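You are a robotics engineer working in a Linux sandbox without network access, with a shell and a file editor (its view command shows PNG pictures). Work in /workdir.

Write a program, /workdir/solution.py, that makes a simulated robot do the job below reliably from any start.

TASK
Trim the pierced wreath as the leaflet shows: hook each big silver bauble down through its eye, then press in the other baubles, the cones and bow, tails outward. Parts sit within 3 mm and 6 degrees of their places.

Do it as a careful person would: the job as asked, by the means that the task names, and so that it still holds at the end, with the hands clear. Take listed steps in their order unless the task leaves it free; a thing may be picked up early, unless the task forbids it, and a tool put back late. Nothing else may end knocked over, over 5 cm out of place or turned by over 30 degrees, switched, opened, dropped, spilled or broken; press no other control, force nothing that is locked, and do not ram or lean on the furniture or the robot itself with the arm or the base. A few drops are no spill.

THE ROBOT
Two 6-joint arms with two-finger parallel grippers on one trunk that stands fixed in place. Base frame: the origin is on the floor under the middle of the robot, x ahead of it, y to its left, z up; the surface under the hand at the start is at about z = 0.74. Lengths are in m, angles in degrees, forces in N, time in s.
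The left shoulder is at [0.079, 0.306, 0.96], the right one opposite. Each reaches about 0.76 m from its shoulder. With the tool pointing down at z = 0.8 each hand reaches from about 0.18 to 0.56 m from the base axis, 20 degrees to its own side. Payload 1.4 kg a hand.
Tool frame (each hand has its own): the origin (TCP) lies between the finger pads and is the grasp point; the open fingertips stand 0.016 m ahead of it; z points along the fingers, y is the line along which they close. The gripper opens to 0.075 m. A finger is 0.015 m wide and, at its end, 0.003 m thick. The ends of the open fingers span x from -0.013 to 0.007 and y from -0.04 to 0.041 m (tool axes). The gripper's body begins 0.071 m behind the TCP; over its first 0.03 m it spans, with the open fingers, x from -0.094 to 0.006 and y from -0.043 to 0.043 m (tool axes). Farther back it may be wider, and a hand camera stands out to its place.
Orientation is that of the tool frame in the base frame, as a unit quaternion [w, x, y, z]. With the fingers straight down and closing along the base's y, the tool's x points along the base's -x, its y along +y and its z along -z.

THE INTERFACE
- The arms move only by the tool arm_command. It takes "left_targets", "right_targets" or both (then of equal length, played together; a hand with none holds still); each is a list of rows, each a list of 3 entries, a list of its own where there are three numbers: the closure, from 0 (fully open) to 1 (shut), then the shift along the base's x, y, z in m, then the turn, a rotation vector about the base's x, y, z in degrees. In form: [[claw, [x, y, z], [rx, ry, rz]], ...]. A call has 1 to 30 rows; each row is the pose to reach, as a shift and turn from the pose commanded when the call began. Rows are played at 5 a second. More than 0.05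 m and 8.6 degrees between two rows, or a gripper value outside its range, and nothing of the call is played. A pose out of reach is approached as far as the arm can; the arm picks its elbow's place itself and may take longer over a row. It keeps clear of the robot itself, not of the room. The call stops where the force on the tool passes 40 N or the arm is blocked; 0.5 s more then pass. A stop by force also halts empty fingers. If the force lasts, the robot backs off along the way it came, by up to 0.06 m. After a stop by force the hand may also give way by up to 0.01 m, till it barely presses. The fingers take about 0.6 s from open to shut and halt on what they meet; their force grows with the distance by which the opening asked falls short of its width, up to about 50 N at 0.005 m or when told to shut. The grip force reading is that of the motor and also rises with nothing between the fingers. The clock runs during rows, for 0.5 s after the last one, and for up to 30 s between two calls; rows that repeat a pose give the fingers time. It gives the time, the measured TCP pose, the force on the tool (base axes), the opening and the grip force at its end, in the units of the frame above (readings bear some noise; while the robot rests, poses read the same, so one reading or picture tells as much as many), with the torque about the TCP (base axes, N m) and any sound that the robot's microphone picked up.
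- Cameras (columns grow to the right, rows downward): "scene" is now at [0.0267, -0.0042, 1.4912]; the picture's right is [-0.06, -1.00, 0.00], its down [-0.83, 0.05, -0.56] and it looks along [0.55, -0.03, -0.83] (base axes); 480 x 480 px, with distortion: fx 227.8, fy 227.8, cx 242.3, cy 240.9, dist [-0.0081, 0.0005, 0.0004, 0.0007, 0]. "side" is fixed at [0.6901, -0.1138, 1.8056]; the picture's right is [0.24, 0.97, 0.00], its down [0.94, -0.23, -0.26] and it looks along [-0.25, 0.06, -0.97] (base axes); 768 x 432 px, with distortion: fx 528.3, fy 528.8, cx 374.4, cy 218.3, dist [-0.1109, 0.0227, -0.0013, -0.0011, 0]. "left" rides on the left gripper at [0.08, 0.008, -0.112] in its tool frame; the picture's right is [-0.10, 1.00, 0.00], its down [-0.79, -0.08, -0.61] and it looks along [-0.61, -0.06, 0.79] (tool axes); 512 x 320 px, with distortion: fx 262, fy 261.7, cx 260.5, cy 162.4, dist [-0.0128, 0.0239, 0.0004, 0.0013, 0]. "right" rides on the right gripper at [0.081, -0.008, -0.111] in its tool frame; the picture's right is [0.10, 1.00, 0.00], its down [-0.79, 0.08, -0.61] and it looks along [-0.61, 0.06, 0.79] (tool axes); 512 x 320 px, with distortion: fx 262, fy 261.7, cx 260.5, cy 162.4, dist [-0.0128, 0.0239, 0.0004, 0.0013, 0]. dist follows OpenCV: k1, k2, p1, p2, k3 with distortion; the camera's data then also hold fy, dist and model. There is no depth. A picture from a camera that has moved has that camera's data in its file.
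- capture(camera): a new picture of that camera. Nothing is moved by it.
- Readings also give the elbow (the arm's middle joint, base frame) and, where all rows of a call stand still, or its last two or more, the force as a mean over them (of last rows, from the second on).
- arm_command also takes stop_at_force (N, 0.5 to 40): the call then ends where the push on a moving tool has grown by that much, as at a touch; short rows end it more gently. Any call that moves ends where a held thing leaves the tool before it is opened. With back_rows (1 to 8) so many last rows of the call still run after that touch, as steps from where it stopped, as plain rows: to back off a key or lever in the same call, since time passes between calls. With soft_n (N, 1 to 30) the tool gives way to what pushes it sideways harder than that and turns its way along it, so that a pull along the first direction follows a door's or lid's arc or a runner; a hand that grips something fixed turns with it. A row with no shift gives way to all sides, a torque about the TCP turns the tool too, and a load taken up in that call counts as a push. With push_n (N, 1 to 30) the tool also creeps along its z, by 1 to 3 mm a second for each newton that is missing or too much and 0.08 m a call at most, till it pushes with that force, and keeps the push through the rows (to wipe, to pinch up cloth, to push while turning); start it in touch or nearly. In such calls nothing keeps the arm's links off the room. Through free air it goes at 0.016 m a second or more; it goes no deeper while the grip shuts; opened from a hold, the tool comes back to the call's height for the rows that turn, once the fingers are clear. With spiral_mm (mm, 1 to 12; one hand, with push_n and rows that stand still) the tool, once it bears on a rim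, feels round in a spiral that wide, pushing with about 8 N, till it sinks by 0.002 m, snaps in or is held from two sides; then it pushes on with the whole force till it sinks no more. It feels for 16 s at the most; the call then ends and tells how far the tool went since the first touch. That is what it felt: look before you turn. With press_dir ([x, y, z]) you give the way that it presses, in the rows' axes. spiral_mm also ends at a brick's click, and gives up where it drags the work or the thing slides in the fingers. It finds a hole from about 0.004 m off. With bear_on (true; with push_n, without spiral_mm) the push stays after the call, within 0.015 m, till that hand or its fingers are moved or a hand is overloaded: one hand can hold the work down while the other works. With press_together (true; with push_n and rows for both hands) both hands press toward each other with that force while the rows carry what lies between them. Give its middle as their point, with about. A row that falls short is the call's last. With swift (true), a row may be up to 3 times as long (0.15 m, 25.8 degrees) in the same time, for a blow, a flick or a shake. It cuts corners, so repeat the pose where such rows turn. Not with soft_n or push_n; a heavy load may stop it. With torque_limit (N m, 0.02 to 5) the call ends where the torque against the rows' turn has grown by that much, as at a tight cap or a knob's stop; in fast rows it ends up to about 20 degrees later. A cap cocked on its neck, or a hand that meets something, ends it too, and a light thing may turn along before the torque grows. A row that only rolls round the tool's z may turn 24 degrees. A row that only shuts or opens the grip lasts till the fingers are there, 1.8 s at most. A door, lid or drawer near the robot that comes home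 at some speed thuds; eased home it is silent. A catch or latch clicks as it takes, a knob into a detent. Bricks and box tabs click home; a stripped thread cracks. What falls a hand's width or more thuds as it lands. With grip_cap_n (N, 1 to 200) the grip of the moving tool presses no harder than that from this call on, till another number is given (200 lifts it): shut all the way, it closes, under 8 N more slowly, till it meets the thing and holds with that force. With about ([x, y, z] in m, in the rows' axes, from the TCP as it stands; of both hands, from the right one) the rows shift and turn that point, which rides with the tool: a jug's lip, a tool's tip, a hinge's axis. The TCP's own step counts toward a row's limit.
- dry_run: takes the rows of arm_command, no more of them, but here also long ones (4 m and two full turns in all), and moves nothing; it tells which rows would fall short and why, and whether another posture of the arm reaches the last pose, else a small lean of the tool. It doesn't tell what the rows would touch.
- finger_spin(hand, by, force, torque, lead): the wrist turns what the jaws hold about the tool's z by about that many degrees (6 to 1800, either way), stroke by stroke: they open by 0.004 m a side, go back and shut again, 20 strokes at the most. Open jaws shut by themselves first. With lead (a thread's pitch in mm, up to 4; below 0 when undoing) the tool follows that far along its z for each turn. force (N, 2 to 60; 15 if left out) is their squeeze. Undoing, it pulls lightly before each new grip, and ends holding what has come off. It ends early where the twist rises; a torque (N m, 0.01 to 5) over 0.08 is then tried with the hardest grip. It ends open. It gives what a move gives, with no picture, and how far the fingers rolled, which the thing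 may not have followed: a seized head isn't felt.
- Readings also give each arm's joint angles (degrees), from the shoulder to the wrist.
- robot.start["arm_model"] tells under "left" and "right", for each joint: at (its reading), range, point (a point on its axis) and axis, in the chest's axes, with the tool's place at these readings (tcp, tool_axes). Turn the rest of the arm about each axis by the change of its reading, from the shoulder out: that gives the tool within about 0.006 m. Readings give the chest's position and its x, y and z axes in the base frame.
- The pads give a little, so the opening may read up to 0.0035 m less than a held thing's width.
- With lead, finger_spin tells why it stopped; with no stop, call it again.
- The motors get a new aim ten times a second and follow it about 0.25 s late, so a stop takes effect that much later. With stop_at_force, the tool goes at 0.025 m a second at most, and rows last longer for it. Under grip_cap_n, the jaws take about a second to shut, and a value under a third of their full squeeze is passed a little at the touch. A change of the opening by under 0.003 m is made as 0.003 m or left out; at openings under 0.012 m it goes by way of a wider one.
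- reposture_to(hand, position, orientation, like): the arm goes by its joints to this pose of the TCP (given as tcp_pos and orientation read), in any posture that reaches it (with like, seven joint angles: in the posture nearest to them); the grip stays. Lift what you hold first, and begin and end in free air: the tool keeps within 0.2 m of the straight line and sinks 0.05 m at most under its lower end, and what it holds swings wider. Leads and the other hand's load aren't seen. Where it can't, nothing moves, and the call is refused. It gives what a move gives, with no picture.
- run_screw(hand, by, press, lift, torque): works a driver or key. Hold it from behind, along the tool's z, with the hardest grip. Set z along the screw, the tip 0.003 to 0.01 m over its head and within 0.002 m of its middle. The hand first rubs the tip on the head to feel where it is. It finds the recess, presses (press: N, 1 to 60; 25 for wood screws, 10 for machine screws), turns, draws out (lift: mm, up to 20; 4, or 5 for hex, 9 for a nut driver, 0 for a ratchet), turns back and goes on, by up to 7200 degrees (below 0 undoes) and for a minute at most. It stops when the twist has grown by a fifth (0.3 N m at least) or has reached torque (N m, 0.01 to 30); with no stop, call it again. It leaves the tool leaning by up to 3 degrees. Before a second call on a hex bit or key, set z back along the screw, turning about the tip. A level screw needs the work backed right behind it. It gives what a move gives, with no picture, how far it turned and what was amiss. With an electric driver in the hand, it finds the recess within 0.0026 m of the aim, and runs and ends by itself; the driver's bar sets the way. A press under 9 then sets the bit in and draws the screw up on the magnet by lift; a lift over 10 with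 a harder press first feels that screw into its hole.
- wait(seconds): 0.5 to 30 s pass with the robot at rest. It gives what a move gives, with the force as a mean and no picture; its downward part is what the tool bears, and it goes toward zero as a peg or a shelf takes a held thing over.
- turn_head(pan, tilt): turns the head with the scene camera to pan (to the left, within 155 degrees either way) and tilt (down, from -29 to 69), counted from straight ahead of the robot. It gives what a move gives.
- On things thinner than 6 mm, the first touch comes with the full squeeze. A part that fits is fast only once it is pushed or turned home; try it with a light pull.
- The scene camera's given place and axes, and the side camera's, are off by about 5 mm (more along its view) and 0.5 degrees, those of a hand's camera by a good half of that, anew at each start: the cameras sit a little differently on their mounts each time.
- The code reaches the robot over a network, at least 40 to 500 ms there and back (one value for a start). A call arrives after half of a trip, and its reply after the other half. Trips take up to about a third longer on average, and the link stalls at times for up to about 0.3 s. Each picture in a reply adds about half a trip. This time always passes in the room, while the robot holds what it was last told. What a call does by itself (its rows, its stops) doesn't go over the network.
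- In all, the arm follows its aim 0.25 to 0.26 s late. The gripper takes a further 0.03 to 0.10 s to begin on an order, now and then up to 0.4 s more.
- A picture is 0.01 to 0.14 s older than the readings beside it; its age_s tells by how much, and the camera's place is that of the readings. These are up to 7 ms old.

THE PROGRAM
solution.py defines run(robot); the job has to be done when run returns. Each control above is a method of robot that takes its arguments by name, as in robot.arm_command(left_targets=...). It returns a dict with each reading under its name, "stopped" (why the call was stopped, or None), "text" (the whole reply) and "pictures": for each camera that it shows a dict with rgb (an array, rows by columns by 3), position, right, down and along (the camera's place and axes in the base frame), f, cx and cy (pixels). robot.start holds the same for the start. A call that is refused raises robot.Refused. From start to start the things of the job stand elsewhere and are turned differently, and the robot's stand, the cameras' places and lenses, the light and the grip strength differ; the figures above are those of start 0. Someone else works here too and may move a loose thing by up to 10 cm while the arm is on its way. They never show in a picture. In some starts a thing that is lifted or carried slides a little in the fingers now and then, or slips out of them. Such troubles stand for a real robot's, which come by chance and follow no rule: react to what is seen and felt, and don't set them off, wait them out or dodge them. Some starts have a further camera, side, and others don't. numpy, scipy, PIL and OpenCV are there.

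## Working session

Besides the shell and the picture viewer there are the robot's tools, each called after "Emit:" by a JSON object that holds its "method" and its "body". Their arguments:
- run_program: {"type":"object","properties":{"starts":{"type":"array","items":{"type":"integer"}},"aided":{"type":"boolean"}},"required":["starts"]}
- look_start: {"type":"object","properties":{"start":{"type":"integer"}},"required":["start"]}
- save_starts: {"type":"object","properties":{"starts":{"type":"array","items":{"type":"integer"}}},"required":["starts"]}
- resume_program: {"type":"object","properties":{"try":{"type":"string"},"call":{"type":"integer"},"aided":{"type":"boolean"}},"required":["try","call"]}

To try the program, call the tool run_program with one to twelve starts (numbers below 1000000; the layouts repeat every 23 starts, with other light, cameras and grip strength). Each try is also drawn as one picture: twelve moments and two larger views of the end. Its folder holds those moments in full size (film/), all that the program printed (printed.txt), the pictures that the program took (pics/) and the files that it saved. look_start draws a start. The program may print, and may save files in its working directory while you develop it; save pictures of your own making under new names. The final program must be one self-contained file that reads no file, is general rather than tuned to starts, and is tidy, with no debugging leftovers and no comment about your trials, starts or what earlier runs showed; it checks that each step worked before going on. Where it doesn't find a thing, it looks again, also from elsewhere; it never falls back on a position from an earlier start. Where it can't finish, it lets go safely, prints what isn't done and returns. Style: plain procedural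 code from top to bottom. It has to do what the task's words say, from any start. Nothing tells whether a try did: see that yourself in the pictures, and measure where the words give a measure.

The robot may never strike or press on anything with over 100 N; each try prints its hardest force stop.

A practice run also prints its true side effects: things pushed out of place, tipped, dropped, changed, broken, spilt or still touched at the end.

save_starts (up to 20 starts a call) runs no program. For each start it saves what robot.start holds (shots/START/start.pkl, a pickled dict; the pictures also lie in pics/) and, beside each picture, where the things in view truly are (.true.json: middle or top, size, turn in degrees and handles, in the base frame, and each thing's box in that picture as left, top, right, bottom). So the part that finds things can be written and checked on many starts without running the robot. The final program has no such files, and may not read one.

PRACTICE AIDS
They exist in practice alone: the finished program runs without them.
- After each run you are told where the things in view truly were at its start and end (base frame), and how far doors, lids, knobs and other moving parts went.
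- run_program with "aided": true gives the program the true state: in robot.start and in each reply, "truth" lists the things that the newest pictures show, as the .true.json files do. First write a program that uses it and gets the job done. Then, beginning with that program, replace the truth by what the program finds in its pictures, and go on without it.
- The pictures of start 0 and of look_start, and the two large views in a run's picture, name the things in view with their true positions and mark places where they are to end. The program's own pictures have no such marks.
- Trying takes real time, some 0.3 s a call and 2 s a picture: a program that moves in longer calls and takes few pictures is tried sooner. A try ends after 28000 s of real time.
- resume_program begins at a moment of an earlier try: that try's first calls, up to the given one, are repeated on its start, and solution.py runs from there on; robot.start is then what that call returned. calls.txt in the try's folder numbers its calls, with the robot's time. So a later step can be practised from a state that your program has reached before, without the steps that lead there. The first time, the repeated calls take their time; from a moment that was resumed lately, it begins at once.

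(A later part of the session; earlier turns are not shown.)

```bash
cd /workdir; cat src/g_hands.py src/h_plan.py
```

```text
# ---------------------------------------------------------------- fine moves

# Joints stick and then slip, the elbow by several millimetres, so near the work it is kept still.
JOINT_SETS = np.array(list(itertools.product((False, True), repeat=6)))[1:]
SLIP = np.array([0.06, 0.15, 0.4, 0.14, 0.17, 0.12])
SHOULDER, ELBOW = np.eye(6)[1], np.eye(6)[2]
PINCH = np.array([0, 0, 0.01])


def way_out(T):
    """The steepest direction in which the open fingers at the tool pose T can leave what lies between them."""
    return unit(UP - T[..., :3, 1] * T[..., 2, 1, None])


def creep(arm, waypoints):
    """Pass through close joint waypoints. Moving joints are led by their friction, which is learnt on the spot;
    the aims of the others are put in the middle of it, so that they do not slip."""
    goal = waypoints[-1]
    moving = np.abs(goal - arm.q) > 0.03 * DEG
    way = (np.sign(goal - arm.q) * moving).astype(int)
    goal, joints = goal + 0.8 * (way - arm.lean) * moving * UNLOADED * BACKLASH, np.arange(6)
    lead = friction_lag(arm, goal, way * [1.1, 1.15, 1, 1, 0.9, 0.9]) + arm.leads[way, joints]
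    aims = [arm.aim]
    for q in [*waypoints[:-1], goal]:
        aims += ramp(arm, aims[-1], np.where(moving, q, arm.q) + lead, 0.4)
    play(arm, aims[1:] + aims[-1:] * 3)
    arm.way = way
    arm.leads[way, joints] += np.clip(0.8 * (goal - arm.q), -0.3 * DEG, 0.5 * DEG) * moving


def miss_at(arm, goal, point):
    """The step from the tool to the pose goal, taken at a point that is given in the tool frame."""
    return difference(goal @ pose(point), tool_of(arm) @ pose(point))


def leverage(arm, q, point):
    """How a point of the tool moves and turns with each joint."""
    return jacobian(arm, q, carry(true_tool(arm, q), point[None])[0])


def steer(arm, goal, point, across=0.6 * MM, along=2 * MM):
    """Bring a point of the tool finely to a pose, moving only the joints that are worth it.
    It may miss by so much across and along the arc on which the shoulder moves it."""
    arc = unit(leverage(arm, arm.q, point)[:3, 1])
    weights = np.eye(6) * 2 / DEG
    weights[:3, :3] = 2 * (np.eye(3) / across + np.outer(arc, arc) * (1 / along - 1 / across))
    for _ in range(10):
        miss = weights @ miss_at(arm, goal, point)
        if norm(miss[:3]) < 2 and norm(miss[3:]) < 3.5:
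            return True
        A = weights @ leverage(arm, arm.q, point) * DEG
        parts = A * JOINT_SETS[:, None, :]
        steps = np.linalg.solve(np.swapaxes(parts, 1, 2) @ parts + 2 * np.eye(6), (miss @ parts)[..., None])[..., 0]
        costs = ((steps @ A.T - miss) ** 2).sum(1) + 2 * (steps ** 2).sum(1) + JOINT_SETS @ (SLIP ** 2 * (A ** 2).sum(0))
        creep(arm, [arm.q + steps[costs.argmin()] * DEG])
    return False


def elbow_still(arm, q, goal, point):
    """Joint angles near q, with the same elbow, that put a point of the tool where the pose goal has it."""
    weights = np.repeat([1 / (0.3 * MM), 1 / DEG], 3)
    for _ in range(4):
        miss = difference(goal @ pose(point), true_tool(arm, q, arm.lean) @ pose(point)) * weights
        q = q + np.linalg.lstsq(leverage(arm, q, point) * weights[:, None] * (1 - ELBOW), miss, rcond=None)[0]
    return q, norm(miss)


def glide(arm, goal, point=PINCH, step=0.005):
    """Move a point of the tool on a straight line to a pose nearby, with the elbow still if that will do."""
    start = tool_of(arm) @ pose(point)
    change = difference(goal @ pose(point), start)
    count = int(max(norm(change[:3]) / step, norm(change[3:]) * 0.1 / step)) + 1
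    poses = nudged(start, np.linspace(0, 1, count + 1)[:, None] * change) @ pose(-point)
    if elbow_still(arm, arm.q, goal, point)[1] < 1.6:
        line = np.array([elbow_still(arm, arm.q, T, point)[0] for T in poses])
    else:
        line = joints_for(arm, poses, arm.lean)
    if joint_room(line).min() < -DEG:
        raise Trouble(f"the {arm.name} arm cannot go straight on")
    creep(arm, line[1:] - line[0] + arm.q)


def short_of(arm, goal, point, shift):
    """The pose, off the pose goal by a shift, from which the tool gets there with the elbow still."""
    q, turned = elbow_still(arm, joints_for(arm, goal, arm.lean), shifted(goal, shift), point)
    return true_tool(arm, q, arm.lean) if turned < 4 and joint_room(q) > 0 else shifted(goal, shift)


def on_arc(arm, goal, point, rise):
    """The pose, higher than the pose goal by rise, from which the shoulder alone lowers the tool there."""
    q = joints_for(arm, goal, arm.lean)
    return true_tool(arm, q + SHOULDER * rise / leverage(arm, q, point)[2, 1], arm.lean)


def sink(arm, goal, point):
    """Lower the tool by the shoulder alone, gently, to the height of the pose goal; gives how far it stays above."""
    for _ in range(3):
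        above = -miss_at(arm, goal, point)[2]
        if above > 0.4 * MM:
            creep(arm, [arm.q - SHOULDER * above / leverage(arm, arm.q, point)[2, 1]])
    return -miss_at(arm, goal, point)[2]


def bear(arm, force, point):
    """Press with a force at a point of the tool, by aiming as far beyond as the soft joints need."""
    give = leverage(arm, arm.q, point)[:3].T @ force / STIFFNESS
    arm.way, arm.leads = np.zeros(6), np.minimum(np.abs(arm.leads), 0.3 * DEG) * np.sign(arm.leads)
    aim = np.clip(arm.q + give + friction_lag(arm, arm.q, np.clip(give / DEG, -1, 1)), *LIMITS)
    aims = ramp(arm, arm.aim, aim, 0.3)
    play(arm, aims + aims[-1:] * 3)


def relax(arm):
    """Take all force off the tool."""
    bear(arm, np.zeros(3), np.zeros(3))


# ---------------------------------------------------------------- planning grips

TIP, TIP_HALF = 16 * MM, 7.2 * MM
PLAY, RELEASE = 4.5 * MM, 2 * MM
APPROACH = 0.045
# How high each part's origin lies over the wreath's top when it is home, and how it lies on the table.
SEATS = {"silver": [0, 0, 22.2], "hook": [9, 0, 15.3], "red": [0, 0, 20.3], "gold": [0, 0, 20.3], "cone": [0, 0, 15],
         "bow": [8, 0, 9]}
LYING = {"silver": [], "hook": [turn(0, 90 * DEG), turn(0, -90 * DEG)], "red": [turn(1, 58 * DEG)],
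         "gold": [turn(1, 58 * DEG)], "cone": [turn(1, 90 * DEG)], "bow": [turn(1, 26 * DEG)]}
HOOK_HEADING = 120 * DEG
# Heights over its seat at which a part may be let go, to be pressed home afterwards, and what that costs.
LIFTS = {"hook": [(7 * MM, 0.3), (13 * MM, 0.6)], "cone": [(9 * MM, 0.5)]}
# Where the fingertips press on each part, and how far apart, in mm.
POKES = {"hook": ([-1, 0, 6.15], 0), "cone": ([0, 0, 22.5], 9), "red": ([0, 0, 18.7], 16), "gold": ([0, 0, 19.3], 16),
         "bow": ([-8, 0, 7], 0)}


def seat(kind, angle, spin):
    """The pose of a part that is home in the place at an angle of the wreath, turned by spin."""
    return world.wreath @ pose(polar(HOLE_CIRCLE, angle * DEG)) @ turn(2, spin) @ pose(np.array(SEATS[kind]) * MM)


def goals(place):
    """The poses in which a part may end in its place."""
    kind, angle = PLACES[place]
    if kind == "silver":
        spins = heading(polar(1, PLACES[place + 3][1] * DEG) - polar(1, angle * DEG))
    else:
        spins = {"hook": HOOK_HEADING, "bow": angle * DEG}.get(kind, np.arange(24) * 15 * DEG)
    return seat(kind, angle, np.atleast_1d(spins))


def nearest_goal(part, place, any_heading=False):
    """The pose at home that is nearest to a part's."""
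    spun = any_heading or part.kind in ("red", "gold", "cone")
    R = world.wreath[:3, :3].T @ part.pose[:3, :3]
    return seat(part.kind, PLACES[place][1], np.arctan2(R[1, 0] - R[0, 1], R[0, 0] + R[1, 1])) if spun else goals(place)[0]


def pinches(frames, width, depth, up=None, cost=0.0):
    """Grips that close along the y axes of frames, with the fingertips reaching by depth past their origins."""
    count = len(frames)
    G = frames @ turn(1, random.uniform(-np.pi, np.pi, count)) @ turn(2, np.pi * random.integers(2, size=count))
    rise = np.tile(-UP, (count, 1)) if up is None else np.array(up) @ G[:, :3, :3]
    rise = rise * -np.sign(rise[:, 2:])
    along = -TIP_HALF * np.clip(rise[:, 0] / 0.42, -1, 1)
    height = random.uniform(*depth, count) * MM - along * rise[:, 0] - TIP_HALF * np.abs(rise[:, 0])
    height -= (width / 2 + PLAY + 3 * MM) * np.abs(rise[:, 1])
    G = G @ pose(-(np.c_[along, np.zeros(count), np.full(count, TIP)] + rise * height[:, None]))
    return G, np.full(count, width), np.full(count, cost)


def at(count, centre, spins, other=None):
    """Upright frames at a point of a part, or between two, in mm, turned by angles from a range in degrees."""
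    centres = random.uniform(centre, centre if other is None else other, (count, 3))
    return pose(centres * MM) @ turn(2, random.uniform(*spins, count) * DEG)


def sample_grips(shape):
    """Tool poses in a part's frame at which the fingers meet only what they are to hold, their widths and costs."""
    any_way, along, across = (-180, 180), (0, 0), (90, 90)
    if shape.radius:
        sets = [pinches(pose(np.zeros(3), Rotation.random(2500, random).as_matrix()), 2 * shape.radius, (6, 11))]
    elif shape.kind == "cone":
        sets = [pinches(at(2500, [0, 0, 0], any_way), 0.0265, (6, 10)),
                pinches(at(800, [0, 0, -25], any_way), 0.0042, (3, 4), cost=0.5)]
    elif shape.kind == "hook":
        flat = [0, 1, 0]
        sets = [pinches(at(700, [0, 0, -6], across), 0.0194, (3.6, 3.6), flat),
                pinches(at(500, [0, 0, 0], along, [4, 0, 2]), 0.0079, (4, 6)),
                pinches(at(400, [-2, 0, 0], along, [2, 0, 0]) @ turn(0, 90 * DEG), 0.0123, (0.5, 3), flat, 0.7),
                pinches(at(700, [-9, 0, -32], (55, 125), [-9, 0, -24]), 0.0014, (3.6, 3.6), flat, 1)]
    else:
        sets = [pinches(at(500, [-8, 0, 0], across), 0.0195, (2, 4), UP)]
    G, widths, costs = (np.concatenate(column) for column in zip(*sets))
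    fine = np.ones(len(G), bool)
    for gap, room in ((0, -1.5 * MM), (2 * PLAY, 0)):
        hand = placed(G, hand_spheres(widths + gap))
        distance = distance_to_spheres(hand[..., :3].reshape(-1, 3), shape.spheres).reshape(len(G), -1)
        fine &= (distance - hand[..., 3]).min(1) > room
    return Record(poses=G[fine], widths=widths[fine], costs=costs[fine])


def support(points):
    """The height of the board or the table under each point, and how far the point is within that top's edge."""
    corners = np.array(list(itertools.product((-1, 1), (-1, 1), (0,))))
    things = [carry(world.boxes[name][0], corners * world.boxes[name][1]) for name in BOARDS]
    things += [part.pose[:3, 3] for part in world.parts if not part.holder]
    things.append(carry(world.wreath, polar(0.16, np.arange(12) * 30 * DEG)))
    hull = cv2.convexHull(np.vstack(things)[:, :2].astype(np.float32))
    heights = np.full(len(points), TABLE)
    within = np.array([cv2.pointPolygonTest(hull, (float(x), float(y)), True) for x, y in points[:, :2]])
    for name in BOARDS:
        local = carry(inverse(world.boxes[name][0]), points)[:, :2]
        inside = (BOARDS[name][1] - np.abs(local)).min(1)
        hollow = norm(local[:, None] - DIMPLES).min(1) - BORES["silver"] if name == "left" else 1
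        heights[inside > 0], within[inside > 0] = BOARD_TOP, np.minimum(inside, hollow)[inside > 0]
    return heights, within


def stations(part):
    """Poses in which a part can be set down to be taken anew: in a free place of the wreath, or lying."""
    kind, shape = part.kind, part.shape
    taken = np.array([other.pose[:3, 3] for other in world.parts if other is not part]).reshape(-1, 3)
    hosts = {"silver": ["silver"], "hook": ["cone", "bow"], "bow": ["cone", "bow"], "cone": ["cone", "bow"]}.get(kind, [])
    poses = [seat(kind, angle, (np.arange(24) + random.uniform()) * 15 * DEG) for host, angle in PLACES if host in hosts
             and (norm(taken - carry(world.wreath, polar(HOLE_CIRCLE, angle * DEG)[None])) > 0.03).all()]
    if kind == "silver" and not part.holder:
        poses.append(pose(part.pose[:3, 3]) @ turn(2, np.arange(24) * 15 * DEG))
    for lying in LYING[kind]:
        count = 6000
        spins = turn(2, random.uniform(-np.pi, np.pi, count) * (kind in ("red", "gold", "cone")))
        T = turn(2, random.uniform(-np.pi, np.pi, count)) @ lying @ spins
        T[:, :2, 3] = world.wreath[:2, 3] + random.uniform([-0.25, -0.48], [0.2, 0.4], (count, 2))
        heights, within = support(T[:, :3, 3])
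        ends = support(carry(T, shape.marks[:1])[:, 0])
        T[:, 2, 3] = heights - (carry(lying, shape.spheres[:, :3])[:, 2] - shape.spheres[:, 3]).min()
        T = T[(within > 0.004 + shape.core * (heights > TABLE)) & (ends[0] == heights) & (ends[1] > 0)]
        poses.append(T[room_of(placed(shifted(T, 0.015 * UP), shape.spheres), part, 0.02) > 0.0145][:500 // len(LYING[kind])])
    return np.concatenate(poses + [np.zeros((0, 4, 4))])


def room_of(spheres, part, far):
    """How far each set of spheres keeps from everything but the table and the given part, up to about far."""
    distance = distance_to_room(spheres[..., :3].reshape(-1, 3), part_spheres(part), far + spheres[..., 3].max(initial=0))
    return (distance.reshape(spheres.shape[:-1]) - spheres[..., 3]).min(-1)


def strain(q):
    """The cost of working at the joint angles q: endless at the joints' limits."""
    room = joint_room(q)
    return np.where(room > 2 * DEG, np.maximum(1 - room / (14 * DEG), 0) ** 2, np.inf)


def hand_room(hand, part, fingers, low):
    """How much room sets of the hand's spheres have; fingertips that reach low down may touch what the part lies on."""
    tips, body = hand[:, fingers] + np.multiply.outer(low, [0, 0, 0.006, 0])[:, None], hand[:, ~fingers] + [0, 0, 0, 0.004]
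    return np.min([np.minimum((spheres[..., 2] - spheres[..., 3]).min(1) - TABLE, room_of(spheres, part, 0.006))
                   for spheres in (tips, body)], 0)


def lies_low(part, rests):
    return (part.kind == "hook") & (np.abs(rests[..., 2, 1]) > 0.9)


def crowding(arm, part, rests, grips, widths, play):
    """The further cost of grips for what the hand comes near, there and on its way in and out."""
    T, room, effort = rests @ grips, np.full(len(grips), 0.006), np.zeros(len(grips))
    for out, up in ((0, 0), (0.008, 0), (APPROACH, 0), (0.018, 0), (0.03, 0), (0, 0.02), (0, 0.045)):
        live = np.flatnonzero((room > 0.5 * MM) & np.isfinite(effort))
        if not len(live):
            break
        poses = shifted(T[live], up * UP + out * way_out(T[live]))
        effort[live] = np.maximum(effort[live], strain(joints_for(arm, poses)))
        hand = placed(poses, hand_spheres(widths[live] + 2 * play[live] * (not up)))
        room[live] = np.minimum(room[live], hand_room(hand, part, hand_spheres(0)[:, 2] > -0.04, lies_low(part, rests[live])))
        if out:
            own = placed(inverse(rests[live]), hand)
            distance = distance_to_spheres(own[..., :3].reshape(-1, 3), part.shape.spheres).reshape(len(live), -1)
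            room[live] *= (distance - own[..., 3]).min(1) > -0.5 * MM
    return np.where(room > 0.5 * MM, 2 * (1 - room / 0.006) ** 2 + 0.5 * effort, np.inf)


HAND_CORNERS = np.vstack([BODY_POINTS[[0, 4, 25, 29, -2, -1]], np.array([[-96, 20, -51, 3], [-96, -20, -51, 3],
                                                                         [-30, 0, -10, 0]]) * MM])


def reachable(part, rests, grips):
    """The arms, rests and grips that go together by a quick check, and the cost of each such set."""
    corners = placed(grips.poses, HAND_CORNERS)
    heights = np.einsum("ri,gci->rgc", rests[:, 2, :3], corners[..., :3]) + rests[:, 2, 3, None, None] - corners[..., 3]
    r, g = np.nonzero((heights.min(2) > TABLE) & (rests[:, 2, :3] @ grips.poses[:, :3, 2].T < -0.4))
    tools = rests[r] @ grips.poses[g]
    costs = np.array([strain(backward(arm, tools) - arm.errors[:6]) for arm in world.arms.values()])
    some = np.flatnonzero(np.isfinite(costs).any(0))
    room = hand_room(placed(tools[some], HAND_CORNERS), part, HAND_CORNERS[:, 2] > -0.04, lies_low(part, rests[r[some]]))
    costs[:, some[room < 0.5 * MM]] = np.inf
    a, e = np.nonzero(np.isfinite(costs))
    return a, r[e], g[e], costs[a, e] + 1 + 0.6 * (1 + tools[e, 2, 2]) + grips.costs[g[e]] + random.uniform(0, 0.05, len(e))


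def plan(part, place):
    """The cheapest chain of grips and resting poses that takes a part to its place.

    Resting poses and grips are the nodes of a graph; an edge joins them where an arm can take or put the part so.
    Only the edges of the most promising chains are checked for room. Gives the first grip and where it leads.
    """
    arms, ends, grips = list(world.arms.values()), goals(place), sample_grips(part.shape)
    rests = np.concatenate([ends, stations(part), part.pose[None]])
    if part.holder:
        rests = rests[:-1]
        grips.poses[0], grips.widths[0] = inverse(part.in_hand), part.width
    edges = reachable(part, rests, grips)
    takes = [np.r_[column[edges[1] >= len(ends)]] for column in edges]
    sets = [(*takes, np.full(len(takes[0]), -1.0)), (*edges, np.zeros(len(edges[0])))]
    for lift, toll in LIFTS.get(part.kind, ()):
        upright = np.flatnonzero(rests[:len(rests) - 1, 2, 2] > 0.9)
        a, r, g, costs = reachable(part, shifted(rests[upright], lift * UP), grips)
        sets.append((a, upright[r], g, costs + toll * (1 + (upright[r] < len(ends))), np.full(len(a), lift)))
    a, r, g, costs, lifts = (np.concatenate(column) for column in zip(*sets))
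    nodes, count = len(rests) + a * len(grips.poses) + g, len(rests) + 2 * len(grips.poses)
    start = len(rests) + (part.holder is arms[1]) * len(grips.poses) if part.holder else len(rests) - 1
    tails, heads = np.where(lifts < 0, r, nodes), np.where(lifts < 0, nodes, r)
    checked, outer = np.zeros(len(costs), bool), (tails == start) | (heads < len(ends))
    for rounds in range(120):
        behind, ahead = distances(tails, heads, costs, count, [start]), distances(heads, tails, costs, count, range(len(ends)))
        through = behind[tails] + costs + ahead[heads]
        if ahead[start] > 100:
            break
        best = np.flatnonzero(through < ahead[start] + 1e-6)
        if checked[best].all():
            grip = start if part.holder else heads[best[tails[best] == start][0]]
            e = best[tails[best] == grip][0]
            print("  plan cost %.2f" % ahead[start], "rounds", rounds, "edges", len(costs), "legs", [("LR"[a[k]], round(grips.widths[g[k]] * 1e3), round(np.arccos(-(rests[r[k]] @ grips.poses[g[k]])[2, 2]) / DEG), round(lifts[k] * 1e3), round(float(costs[k]), 1)) for k in best[np.argsort(behind[tails[best]])]])  #D
            return Record(arm=arms[a[e]], grip=grips.poses[g[e]], width=grips.widths[g[e]], rest=rests[r[e]], lift=lifts[e],
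                          home=r[e] < len(ends), cost=ahead[start])
        batch = np.argsort(np.where(checked, np.inf, through - 0.7 * outer - 100 * (through < ahead[start] + 1e-6)))[:100]
        for i, arm in enumerate(arms):
            if len(own := batch[(a[batch] == i) & ~checked[batch]]):
                costs[own] += crowding(arm, part, shifted(rests[r[own]], np.maximum(lifts[own, None], 0) * UP),
                                       grips.poses[g[own]], grips.widths[g[own]], np.where(lifts[own] < 0, PLAY, RELEASE))
        checked[batch] = True
    print("  no plan", rounds, "at start", np.isfinite(costs[tails == start]).sum(), (tails == start).sum(), "at goal", np.isfinite(costs[heads < len(ends)]).sum(), (heads < len(ends)).sum(), "grips", len(grips.poses), "edges", len(costs))  #D
    return None


def plan_poke(part, rest):
    """The best way to press on the top of a part with the fingertips, down to a rest."""
    top, gap = POKES[part.kind]
    pokes = Record(**dict(zip(("poses", "widths", "costs"), pinches(at(3000, top, (-180, 180)), gap * MM, (0, 0), UP))))
    arms, (a, _, g, costs) = list(world.arms.values()), reachable(part, rest[None], pokes)
    costs += 3 * (1 + pokes.poses[g, 2, 2])
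    for i, arm in enumerate(arms):
        own = a == i
        costs[own] += crowding(arm, part, rest[None][0 * g[own]], pokes.poses[g[own]], pokes.widths[g[own]], 0 * g[own])
    if not np.isfinite(costs).any():
        raise Trouble(f"there is no room to press on the {part.kind} part")
    return Record(arm=arms[a[costs.argmin()]], grip=pokes.poses[g[costs.argmin()]], width=gap * MM)


def distances(tails, heads, costs, count, sources):
    """The cost of the cheapest way from the sources to each node of a graph, in eight steps at most."""
    distance = np.full(count, np.inf)
    distance[list(sources)] = 0
    for _ in range(8):
        np.minimum.at(distance, heads, distance[tails] + costs)
    return distance
```

```bash
cd /workdir; cat src/b_wreath.py
```

```text
# ---------------------------------------------------------------- pictures

def project(view, points, T=None):
    """Pixels of points as seen by the view's camera, or by that camera at the pose T."""
    local = carry(inverse(view.pose if T is None else T), points)
    depth = np.maximum(local[..., 2], 0.005)
    x, y = np.clip(local[..., 0] / depth, -2, 2), np.clip(local[..., 1] / depth, -2, 2)
    k1, k2, p1, p2 = view.dist[:4]
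    r2 = x * x + y * y
    radial = 1 + r2 * (k1 + r2 * k2)
    bent = np.stack([x * radial + 2 * p1 * x * y + p2 * (r2 + 2 * x * x),
                     y * radial + 2 * p2 * x * y + p1 * (r2 + 2 * y * y)], -1)
    return bent * view.focal + view.centre


def rays(view, pixels):
    K = np.array([[view.focal[0], 0, view.centre[0]], [0, view.focal[1], view.centre[1]], [0, 0, 1]])
    flat = cv2.undistortPoints(np.array(pixels, float).reshape(-1, 1, 2), K, view.dist)[:, 0]
    return unit(np.c_[flat, np.ones(len(flat))] @ view.pose[:3, :3].T)


def sample(image, pixels):
    if not pixels.size:
        return np.zeros(pixels.shape[:-1] + image.shape[2:], np.float32)
    grid = pixels.astype(np.float32).reshape(len(pixels), -1, 2)
    values = cv2.remap(image, grid, None, cv2.INTER_LINEAR, borderMode=cv2.BORDER_REPLICATE)
    return values.reshape(pixels.shape[:-1] + image.shape[2:])


BODY_PIECES = [np.array(list(itertools.product(*spans))) for spans in (((-0.08, -0.008), (-0.036, 0.036), (-0.2, -0.08)),
                                                                       ((0, 0.106), (-0.025, 0.025), (-0.14, -0.1)))]


def gripper_pieces(gap):
    """The gripper as convex sets of corners in the tool frame."""
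    finger = FINGER_POINTS[:, :3] + [0, gap / 2, 0]
    halves = [finger[finger[:, 2] > -0.032], finger[finger[:, 2] < -0.03]]
    slide = np.array(list(itertools.product((-0.098, 0.012), (-0.045, 0.045), (-0.085, -0.055))))
    return halves + [half * [1, -1, 1] for half in halves] + [slide]


def blot(view, pieces, grow):
    mask = np.zeros(view.rgb.shape[:2], np.uint8)
    for corners in pieces:
        cv2.fillConvexPoly(mask, cv2.convexHull(np.round(project(view, corners)).astype(np.int32)), 1)
    return cv2.dilate(mask, np.ones((2 * grow + 1, 2 * grow + 1), np.uint8))


def make_view(picture, arm=None):
    view = Record(rgb=picture["rgb"].astype(np.float32) + 12, dist=np.array(picture.get("dist", np.zeros(5)), float),
                  focal=np.array([picture["f"], picture.get("fy", picture["f"])]),
                  centre=np.array([picture["cx"], picture["cy"]]), arm=arm, cues={})
    view.free = np.pad(np.ones(np.array(view.rgb.shape[:2]) - 6, np.float32), 3)
    if arm is None:
        axes = np.stack([picture["right"], picture["down"], picture["along"]], 1)
        view.pose = pose(picture["position"], Rotation.from_matrix(axes).as_matrix())
    else:
        view.q, view.lean, view.tool = arm.q, arm.lean, tool_of(arm)
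        view.pose, view.rgb = view.tool @ mount(arm), view.rgb * arm.gains
        view.free *= 1 - blot(view, [carry(view.tool, piece) for piece in gripper_pieces(arm.gap)], 4)
        other = other_arm(arm)
        pieces = [carry(tool_of(other), piece) for piece in gripper_pieces(other.gap) + BODY_PIECES]
        view.free *= 1 - blot(view, [piece for piece in pieces if carry(inverse(view.pose), piece)[:, 2].min() > 0.02], 2)
        arm.view = view
    return view


def look(arm=None):
    """A new picture from an arm's camera, or from the head."""
    name = arm.name if arm else "scene"
    return make_view(world.robot.capture(camera=name)["pictures"][name], arm)


def in_sight(eye, points, spheres):
    """Whether no sphere stands between the eye and each point."""
    if not len(spheres):
        return np.ones(points.shape[:-1], bool)
    sight, offsets = points - eye, spheres[:, :3] - eye
    along = unit(sight) @ offsets.T
    aside = (offsets ** 2).sum(1) - along ** 2
    return ~((aside < spheres[:, 3] ** 2) & (along > 0) & (along < norm(sight)[..., None])).any(-1)


def seen(view, points, T=None):
    return sample(view.free, project(view, points, T)[:, None])[:, 0] > 0.99


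def table_map(view, T, low, high, cell):
    """The picture laid flat on the xy-plane of the frame T, and where it shows that plane."""
    x, y = np.meshgrid(np.arange(low[0], high[0], cell), np.arange(low[1], high[1], cell), indexing="ij")
    pixels = project(view, carry(T, np.stack([x, y, 0 * x], -1)))
    return sample(view.rgb, pixels), sample(view.free, pixels) > 0.99


def standpoints(arm, target, near, far, slant=60 * DEG):
    """Joint angles and camera poses from which the target shows above the fingers."""
    count = 4000
    lean = np.arccos(random.uniform(np.cos(slant), 1, count))
    sight = turn(2, random.uniform(-np.pi, np.pi, count)) @ turn(1, np.pi - lean)
    squint = turn(0, -random.uniform(13, 23, count) * DEG) @ turn(1, random.uniform(-22, 22, count) * DEG)
    cameras = sight @ turn(2, random.uniform(-np.pi, np.pi, count)) @ squint
    cameras[:, :3, 3] = target - sight[:, :3, 2] * random.uniform(near, far, count)[:, None]
    q = joints_for(arm, cameras @ inverse(mount(arm)))
    reached = joint_room(q) > 4 * DEG
    return q[reached], cameras[reached]


def safe_ones(arm, q, merit, count, room=0.015):
    """The indices of about count of the best joint angles at which the arm has room."""
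    order, found = np.argsort(-merit), []
    for first in range(0, len(q), 40):
        if len(found) < count:
            batch = order[first:first + 40]
            found += list(batch[room_at(arm, q[batch]) > room])
    return np.array(found, int)


def look_from_best(arm, q, merit, room=0.015):
    """Go to the best of the given joint angles that is safe, and take a picture."""
    merit = merit - 0.15 * norm((q - arm.q) * [1.5, 1.5, 1, 0.6, 0.6, 0.4])
    for i in safe_ones(arm, q, merit, 8, room)[:8]:
        try:
            travel(arm, q[i])
            return look(arm)
        except Trouble as trouble:
            print(trouble)
    raise Trouble(f"the {arm.name} arm has no place to look from")


# ---------------------------------------------------------------- the wreath

# The leaflet's plan: each place's kind and its angle on the circle of holes, the bow at the bottom.
PLACES = [("silver", -28.48), ("silver", -151.51), ("silver", 82.46), ("hook", -9.3), ("hook", -170.84),
          ("hook", 101.79), ("red", 54.95), ("red", -56), ("red", -124), ("gold", 12.43), ("gold", 167.5),
          ("gold", 123.54), ("cone", 33.58), ("cone", 145.46), ("bow", -90)]
HOLE_CIRCLE, OUTER_RIM, INNER_RIM, RIM_ROUNDING, CHAMFER = 0.112, 0.1369, 0.0869, 0.0026, 0.0017
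WREATH_COLOUR = np.array([170, 181, 123])
BORES = {"silver": 0.0178, "red": 0.0056, "gold": 0.0056, "cone": 0.0022, "bow": 0.0022, "hook": 0.0015}


def greenness(rgb):
    return np.log(rgb) @ np.array([-0.75, 1, -0.25], np.float32)


def ball_rims(eye, centres, radius):
    """Points around each ball that lie on its outline as seen from the eye."""
    sight = centres - eye
    across = unit(np.cross(sight, [0.8, 0.6, 0.01]))
    radius = radius / np.sqrt(1 - np.minimum(radius / norm(sight), 0.9) ** 2)
    axes = np.stack([across, np.cross(unit(sight), across)], 1) * radius[:, None, None]
    return centres[:, None] + polar(1, np.arange(32) * np.pi / 16)[:, :2] @ axes


def wreath_outline(eye):
    """Points on the edges of the wreath's top, holes and baubles, with tangents, weights and bores, in its frame."""
    edges = []
    for radius, side, count in ((OUTER_RIM, 1, 180), (INNER_RIM, -1, 120)):
        out = polar(1, np.arange(count) * 2 * np.pi / count)
        core = out * (radius - side * RIM_ROUNDING) - UP * RIM_ROUNDING
        slope = np.arctan2(-side * ((eye - core) * out).sum(1), (eye - core)[:, 2])
        angle = np.where(slope > 0, np.pi / 2 - slope, 0.9)[:, None]
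        edges.append((core + RIM_ROUNDING * (out * side * np.sin(angle) + UP * np.cos(angle)),
                      side * np.cross(UP, out), np.where(slope > 0.15, 1, 0.3), np.full(count, radius)))
    for kind, angle in PLACES:
        count, chamfer = {"silver": 32, "red": 16, "gold": 16}.get(kind, 8), CHAMFER * (kind != "silver")
        out = polar(1, np.arange(count) * 2 * np.pi / count)
        throat = polar(HOLE_CIRCLE, angle * DEG, -chamfer) + out * BORES[kind]
        covered = ((eye - throat) * out).sum(1) > (eye - throat)[:, 2]
        edges.append((throat + covered[:, None] * chamfer * (out + UP), np.cross(out, UP),
                      np.full(count, 1 if count > 8 else 0.7), np.full(count, BORES[kind])))
    for part in world.parts:
        if part.place is not None and part.shape.radius:
            centre = carry(inverse(world.wreath), part.pose[None, :3, 3])[0]
            rim = ball_rims(eye, centre[None], part.shape.radius)[0]
            edges.append((rim, np.cross(rim - centre, unit(eye - centre)) / part.shape.radius, np.full(32, 0.5), np.zeros(32)))
    return [np.concatenate(column) for column in zip(*edges)]


def edge_profiles(image, pixels, normals, reach):
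    """Colours just inside and outside of each pixel, as it slides by half pixels along its normal."""
    slide = np.arange(-reach - 2, reach + 2.01, 0.5)
    line = pixels[:, None] + normals[:, None] * slide[:, None]
    across = normals[:, None, ::-1] * [-0.7, 0.7]
    profile = (sample(image, line - across) + sample(image, line) + sample(image, line + across)) / 3
    smooth = (profile[:, :-3] + profile[:, 1:-2] + profile[:, 2:-1] + profile[:, 3:]) / 4
    return slide[4:-4], smooth[:, :-5], smooth[:, 5:], profile[:, 4:-4]


def strongest(slide, strength, merit):
    """Where along each profile the best peak of strength lies, how strong it is and its merit."""
    peak = np.zeros(strength.shape, bool)
    peak[:, 1:-1] = (strength[:, 1:-1] >= strength[:, 2:]) & (strength[:, 1:-1] >= strength[:, :-2])
    i, j = np.arange(len(peak)), np.clip((merit * peak).argmax(1), 1, len(slide) - 2)
    before, at, after = strength[i, j - 1], strength[i, j], strength[i, j + 1]
    between = np.clip((before - after) / np.minimum(before - 2 * at + after, -1e-6), -1, 1)
    return slide[j] + 0.25 * between, at, (merit * peak)[i, j]


SMALL_STEPS = np.vstack([np.zeros(6), np.eye(6) * 1e-5])


def fit_wreath(view, camera, reaches, spread):
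    """Refine the camera's pose in the wreath's frame; gives it, its information and the share of edges met."""
    prior, stiffness = camera, np.diag(np.repeat(spread, 3) ** -2.0)
    covers = placed(inverse(world.wreath), np.vstack(part_spheres() + [np.zeros((0, 4))])) + [0, 0, 0, 0.003]
    for held in world.parts:
        if held.holder:
            T = camera @ inverse(view.pose) @ tool_of(held.holder) @ held.in_hand
            covers = np.vstack([covers, placed(T, held.shape.spheres) + [0, 0, 0, 0.004]])
    for reach in reaches:
        points, tangents, weights, bores = wreath_outline(camera[:3, 3])
        use = seen(view, points, camera) & in_sight(camera[:3, 3], points * 0.99 + camera[:3, 3] * 0.01, covers)
        use &= (bores > 0.003) | (bores == 0) | (reach < 4)
        if use.sum() < 40:
            return camera, None, 0.0
        points, tangents, weights, bores = points[use], tangents[use], weights[use], bores[use]
        pixels = project(view, points, camera)
        normals = unit(project(view, points + tangents * 1e-4, camera) - pixels)[:, ::-1] * [-1, 1]
        slide, inside, outside, _ = edge_profiles(view.rgb, pixels, normals, reach)
        step = (inside - outside) / inside.mean((1, 2), keepdims=True)
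        strength = np.where(((bores > 0.05) | (bores == 0))[:, None], norm(step) / 1.7, step.mean(2))
        merit = np.minimum(strength, 0.3 + 0.1 * strength) * ((greenness(inside) > 0.06) | (bores == 0)[:, None])
        offset, strength, merit = strongest(slide, strength, merit * np.exp(-0.5 * (slide / reach) ** 2))
        found, trust = pixels + normals * offset[:, None], weights * np.minimum(strength / 0.2, 1) * (merit > 0.05)
        for _ in range(3):
            misses = ((project(view, points, nudged(camera, SMALL_STEPS)) - found) * normals).sum(-1)
            miss, J = misses[0], (misses[1:] - misses[0]).T / 1e-5
            weighted = J.T * trust / (1 + (4 * miss / reach) ** 2) / 0.5
            information = weighted @ J
            camera = nudged(camera, -np.linalg.solve(information + stiffness,
                                                     weighted @ miss + stiffness @ difference(camera, prior)))
    met = (merit > 0.05) & (np.abs(miss) < 0.8)
    shares = [np.average(met[group], weights=weights[group]) if group.sum() > 7 else 0.0
              for group in (bores > 0.05, bores < 0.05)]
    return camera, information, min(shares)


def centre_on_green(view, camera, span):
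    """Shift the camera in the wreath's frame till the green ring lies where it should."""
    cell, size = 0.003, 0.15
    colours, shown = table_map(view, view.pose @ inverse(camera), [-size - span] * 2, [size + span] * 2, cell)
    green, light = (greenness(colours) > 0.08) & shown, np.log(colours).mean(2)
    if green.sum() < 50:
        return camera
    green &= light > np.median(light[green]) - 0.35
    radius = np.hypot(*np.meshgrid(*[np.arange(-size, size, cell)] * 2))
    ring = np.where((radius > INNER_RIM) & (radius < OUTER_RIM), 1, -0.5 * ((radius > 0.07) & (radius < size)))
    match = cv2.matchTemplate(np.where(green, 1, -0.5 * shown).astype(np.float32), ring.astype(np.float32),
                              cv2.TM_CCORR)
    return shifted(camera, np.r_[span - cell * np.array(np.unravel_index(match.argmax(), match.shape)), 0])


def spins_of_holes(view, camera, span):
    """The camera turned about the wreath's axis so that dark spots lie on its holes, likeliest first."""
    angles = np.arange(0, 360, 0.5)
    pixels = project(view, polar(np.arange(0.095, 0.128, MM), angles[:, None] * DEG), camera)
    colours = sample(view.rgb, pixels)
    light = np.log(colours).mean(2)
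    shown = ((sample(view.free, pixels) > 0.99) & (greenness(colours) > 0.03)).mean(1) > 0.6
    dark = np.clip(np.percentile(light, 75, axis=1) - light[:, 12:21].mean(1), 0, 0.5) * shown
    pattern = np.zeros(len(angles))
    for kind, angle in PLACES:
        away = (angles - angle + 180) % 360 - 180
        bump = np.exp(-0.5 * (away / 1.6) ** 2) - 0.4 * np.exp(-0.5 * (away / 4) ** 2)
        pattern += {"silver": 0, "hook": 0.1, "cone": 0.4, "bow": 0.4}.get(kind, 1) * bump
    shifts = np.arange(-2 * span, 2 * span + 1)
    match = np.array([dark @ np.roll(pattern, shift) for shift in shifts])
    peaks = [i for i in np.argsort(-match) if match[i] == match[max(i - 6, 0):i + 7].max()]
    unturned = [0, 5, -5] if world.parts else []
    return [turn(2, angle * DEG) @ camera for angle in [*-shifts[peaks[:4]] / 2, *unturned]]


def search_wreath(view, span):
    """The camera's pose in the wreath's frame where the wreath may lie up to span off and turned any way."""
    spread = (0.02, 3 * DEG)
    camera = centre_on_green(view, inverse(world.wreath) @ view.pose, span)
    camera = fit_wreath(view, camera, (14, 9, 6), spread)[0]
    return max((fit_wreath(view, spun, (6, 4, 3, 2, 2), spread) for spun in spins_of_holes(view, camera, 180)),
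               key=lambda fit: fit[2])


def levelled(T, height):
    return pose([*T[:2, 3], height]) @ turn(2, heading(T[:3, 0]))


def glance_at_wreath():
    """Find the wreath roughly in the head camera's picture."""
    if world.wreath is None:
        world.wreath = pose([0.45, 0, WREATH_TOP])
    for pan, tilt in ((0, 60), (15, 52), (-15, 66)):
        take_readings(world.robot.turn_head(pan=pan, tilt=tilt))
        view = look()
        camera = centre_on_green(view, inverse(world.wreath) @ view.pose, 0.3)
        T = levelled(view.pose @ inverse(camera), WREATH_TOP)
        colours, _ = table_map(view, T, (-0.15, -0.15), (0.15, 0.15), 0.005)
        if (greenness(colours) > 0.08).mean() > 0.22:
            world.wreath = T
            return view
    raise Trouble("the wreath is not to be seen")


def is_on_wreath(T):
    return abs(norm(T[:2, 3] - world.wreath[:2, 3]) - HOLE_CIRCLE) < 0.025 and T[2, 3] > WREATH_TOP


def register(view):
    """Set a view's pose right by the wreath in it; gives the correction from the arm's frame to the wreath's."""
    camera, _, share = fit_wreath(view, inverse(world.wreath) @ view.pose, (5, 3, 2, 2), (0.4 * MM, 0.06 * DEG))
    correction = world.wreath @ camera @ inverse(view.pose)
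    print("  register", view.arm.name, "%.2f" % share, difference(inverse(correction) @ world.wreath, world.wreath) * np.repeat([1e3, 1 / DEG], 3))  #D
    if share < 0.45:
        raise WreathLost("the wreath is not made out where it was")
    view.pose = world.wreath @ camera
    return correction


def try_to_register(view):
    try:
        return register(view) is not None
    except WreathLost:
        return False


# ---------------------------------------------------------------- calibration

WREATH_SPREAD = np.array([0.05, 0.05, 0.0003, 0.0005, 0.0005, 0.2])
READING_NOISE = np.repeat([0.35 * MM, 0.06 * DEG], 3)


def predicted_cameras(arm, q, lean, unknowns, wreath):
    """Camera poses in the wreath's frame for sets of unknowns: the arm's errors and a nudge of the wreath."""
    errors = unknowns[..., None, :-6]
    return inverse(nudged(wreath, unknowns[..., None, -6:])) @ true_tool(arm, q, lean, errors) @ mount(arm, errors)


def solve_errors(views, wreath):
    """Fit both arms' errors and the wreath's pose to views of the wreath; gives each arm's covariance."""
    arms, size = list(world.arms.values()), len(ERROR_MEAN)
    mean, spread = np.r_[ERROR_MEAN, ERROR_MEAN, np.zeros(6)], np.r_[ERROR_SPREAD, ERROR_SPREAD, WREATH_SPREAD]
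    x = np.r_[arms[0].errors, arms[1].errors, difference(world.wreath, wreath)]
    columns = {arm.name: np.r_[k * size:(k + 1) * size, 2 * size:2 * size + 6] for k, arm in enumerate(arms)}
    for rounds in range(6):
        normal, gradient = np.diag(spread ** -2), (x - mean) / spread ** 2
        for arm in arms:
            own, c = [view for view in views if view.arm is arm], columns[arm.name]
            if not own:
                continue
            q, lean, cameras, weights = (np.array([getattr(view, key) for view in own])
                                         for key in ("q", "lean", "camera", "weight"))
            trials = x[c] + np.vstack([np.zeros(len(c)), np.eye(len(c)) * 1e-6])
            misses = difference(predicted_cameras(arm, q, lean, trials, wreath), cameras)
            J = np.moveaxis(misses[1:] - misses[0], 0, -1) / 1e-6
            if rounds > 1:
                weights = weights / (1 + np.einsum("ni,nij,nj->n", misses[0], weights, misses[0]) / 15)[:, None, None]
            normal[np.ix_(c, c)] += np.einsum("nia,nib->ab", J, weights @ J)
            gradient[c] += np.einsum("nia,nij,nj->a", J, weights, misses[0])
        x = x - np.linalg.solve(normal, gradient)
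    for arm in arms:
        arm.errors = x[columns[arm.name][:size]]
    world.wreath = nudged(wreath, x[-6:])
    return {name: np.linalg.inv(normal)[np.ix_(c, c)] for name, c in columns.items()}


def sensitivity(arm, q):
    """The camera poses expected at the joint angles q, and how they change with the unknowns."""
    unknowns = np.r_[arm.errors, np.zeros(6)]
    trials = unknowns + np.vstack([np.zeros(len(unknowns)), np.eye(len(unknowns)) * 1e-6])
    cameras = predicted_cameras(arm, q, 0.0, trials, world.wreath)
    return cameras[0], np.moveaxis(difference(cameras[1:], cameras[0]), 0, -1) / 1e-6


def sight_wreath(arm, covariance, rough):
    """Look at the wreath from where it tells most about the arm's errors; None if it is not made out."""
    targets = carry(world.wreath, polar(0.03 if rough else 0.08, random.uniform(0, 2 * np.pi, 4000)))
    near, far, slant = (0.3, 0.4, 40) if rough else (0.2, 0.32, 55)
    q, cameras = (column[:200] for column in standpoints(arm, targets, near, far, slant * DEG))
    J = sensitivity(arm, q)[1] / (2 * READING_NOISE[:, None])
    gain = np.linalg.slogdet(np.eye(6) + J @ covariance @ np.swapaxes(J, 1, 2))[1]
    ring = carry(world.wreath, polar(HOLE_CIRCLE, np.arange(0, 360, 10) * DEG))
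    shown = np.array([seen(arm.view, ring, camera).mean() for camera in cameras])
    view = look_from_best(arm, q, gain * np.minimum(shown / (0.8 if rough else 0.55), 1) ** 3, 0.04 if rough else 0.02)
    view.camera, information, share = search_wreath(view, 0.06)
    if share < 0.5:
        return None
    view.weight = np.linalg.inv(2 * np.linalg.inv(information + np.eye(6)) + np.diag(READING_NOISE ** 2))
    return view


def surprise(view, covariance):
    expected, J = sensitivity(view.arm, view.q[None])
    miss = difference(view.camera, expected[0])
    return miss @ np.linalg.solve(J[0] @ covariance @ J[0].T + np.linalg.inv(view.weight), miss)


def find_wreath_again():
    """Find the wreath after it has been moved, and take what is on it along."""
    world.floor = TABLE + 0.07
    try:
        for arm in sorted(world.arms.values(), key=lambda arm: load_spheres(arm) is not None) * 4:
            park(other_arm(arm))
            q, cameras = (column[:200] for column in standpoints(arm, world.wreath[:3, 3], 0.3, 0.42, 40 * DEG))
            ring = carry(world.wreath, polar(0.17, np.arange(0, 360, 10) * DEG))
            view = look_from_best(arm, q, 4 * np.array([seen(arm.view, ring, camera).mean() for camera in cameras]), 0.03)
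            camera, _, share = search_wreath(view, 0.13)
            print("  wreath again", share, levelled(view.pose @ inverse(camera), WREATH_TOP)[:2, 3] * 1e3)  #D
            if share > 0.45:
                move = levelled(view.pose @ inverse(camera), WREATH_TOP) @ inverse(world.wreath)
                for part in world.parts:
                    part.pose = move @ part.pose if is_on_wreath(part.pose) else part.pose
                agreed = norm(difference(move @ world.wreath, world.wreath) * [1, 1, 1, 0, 0, 0.1]) < 0.002
                world.wreath = move @ world.wreath
                if agreed:
                    return
    finally:
        world.floor = TABLE


def balance_colours(arm, views):
    """Take the cast out of an arm's camera, by the colour in which it shows the wreath's top."""
    ring, colours = polar(0.097, np.arange(0, 360, 3) * DEG), []
    for view in views:
        if view.arm is arm:
            colours += list(sample(view.rgb, project(view, ring, view.camera)[None])[0, seen(view, ring, view.camera)])
    arm.gains = (arm.gains * WREATH_COLOUR / np.median(colours, 0)).astype(np.float32)


def calibrate():
    """Learn the arms' errors from pictures of the wreath, which has to lie still meanwhile."""
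    left, right = world.arms.values()
    left.errors, right.errors = ERROR_MEAN.copy(), ERROR_MEAN.copy()
    glance_at_wreath()
    views, guess = [], world.wreath
    covariances = solve_errors(views, guess)
    for arm, total in ((left, 11), (right, 23), (left, 24)):
        park(other_arm(arm))
        misses = 0
        while len(views) < total:
            view = sight_wreath(arm, covariances[arm.name], sum(v.arm is arm for v in views) < 3)
            if view and not views:
                guess = world.wreath = levelled(view.pose @ inverse(view.camera), WREATH_TOP)
            if view and surprise(view, covariances[arm.name]) < 80:
                views, misses = views + [view], 0
                covariances = solve_errors(views, guess)
            elif (misses := misses + 1) == 3:
                raise Trouble("the wreath is not where it was")
    park(left)
    for arm in (left, right):
        balance_colours(arm, views)
    return views
```

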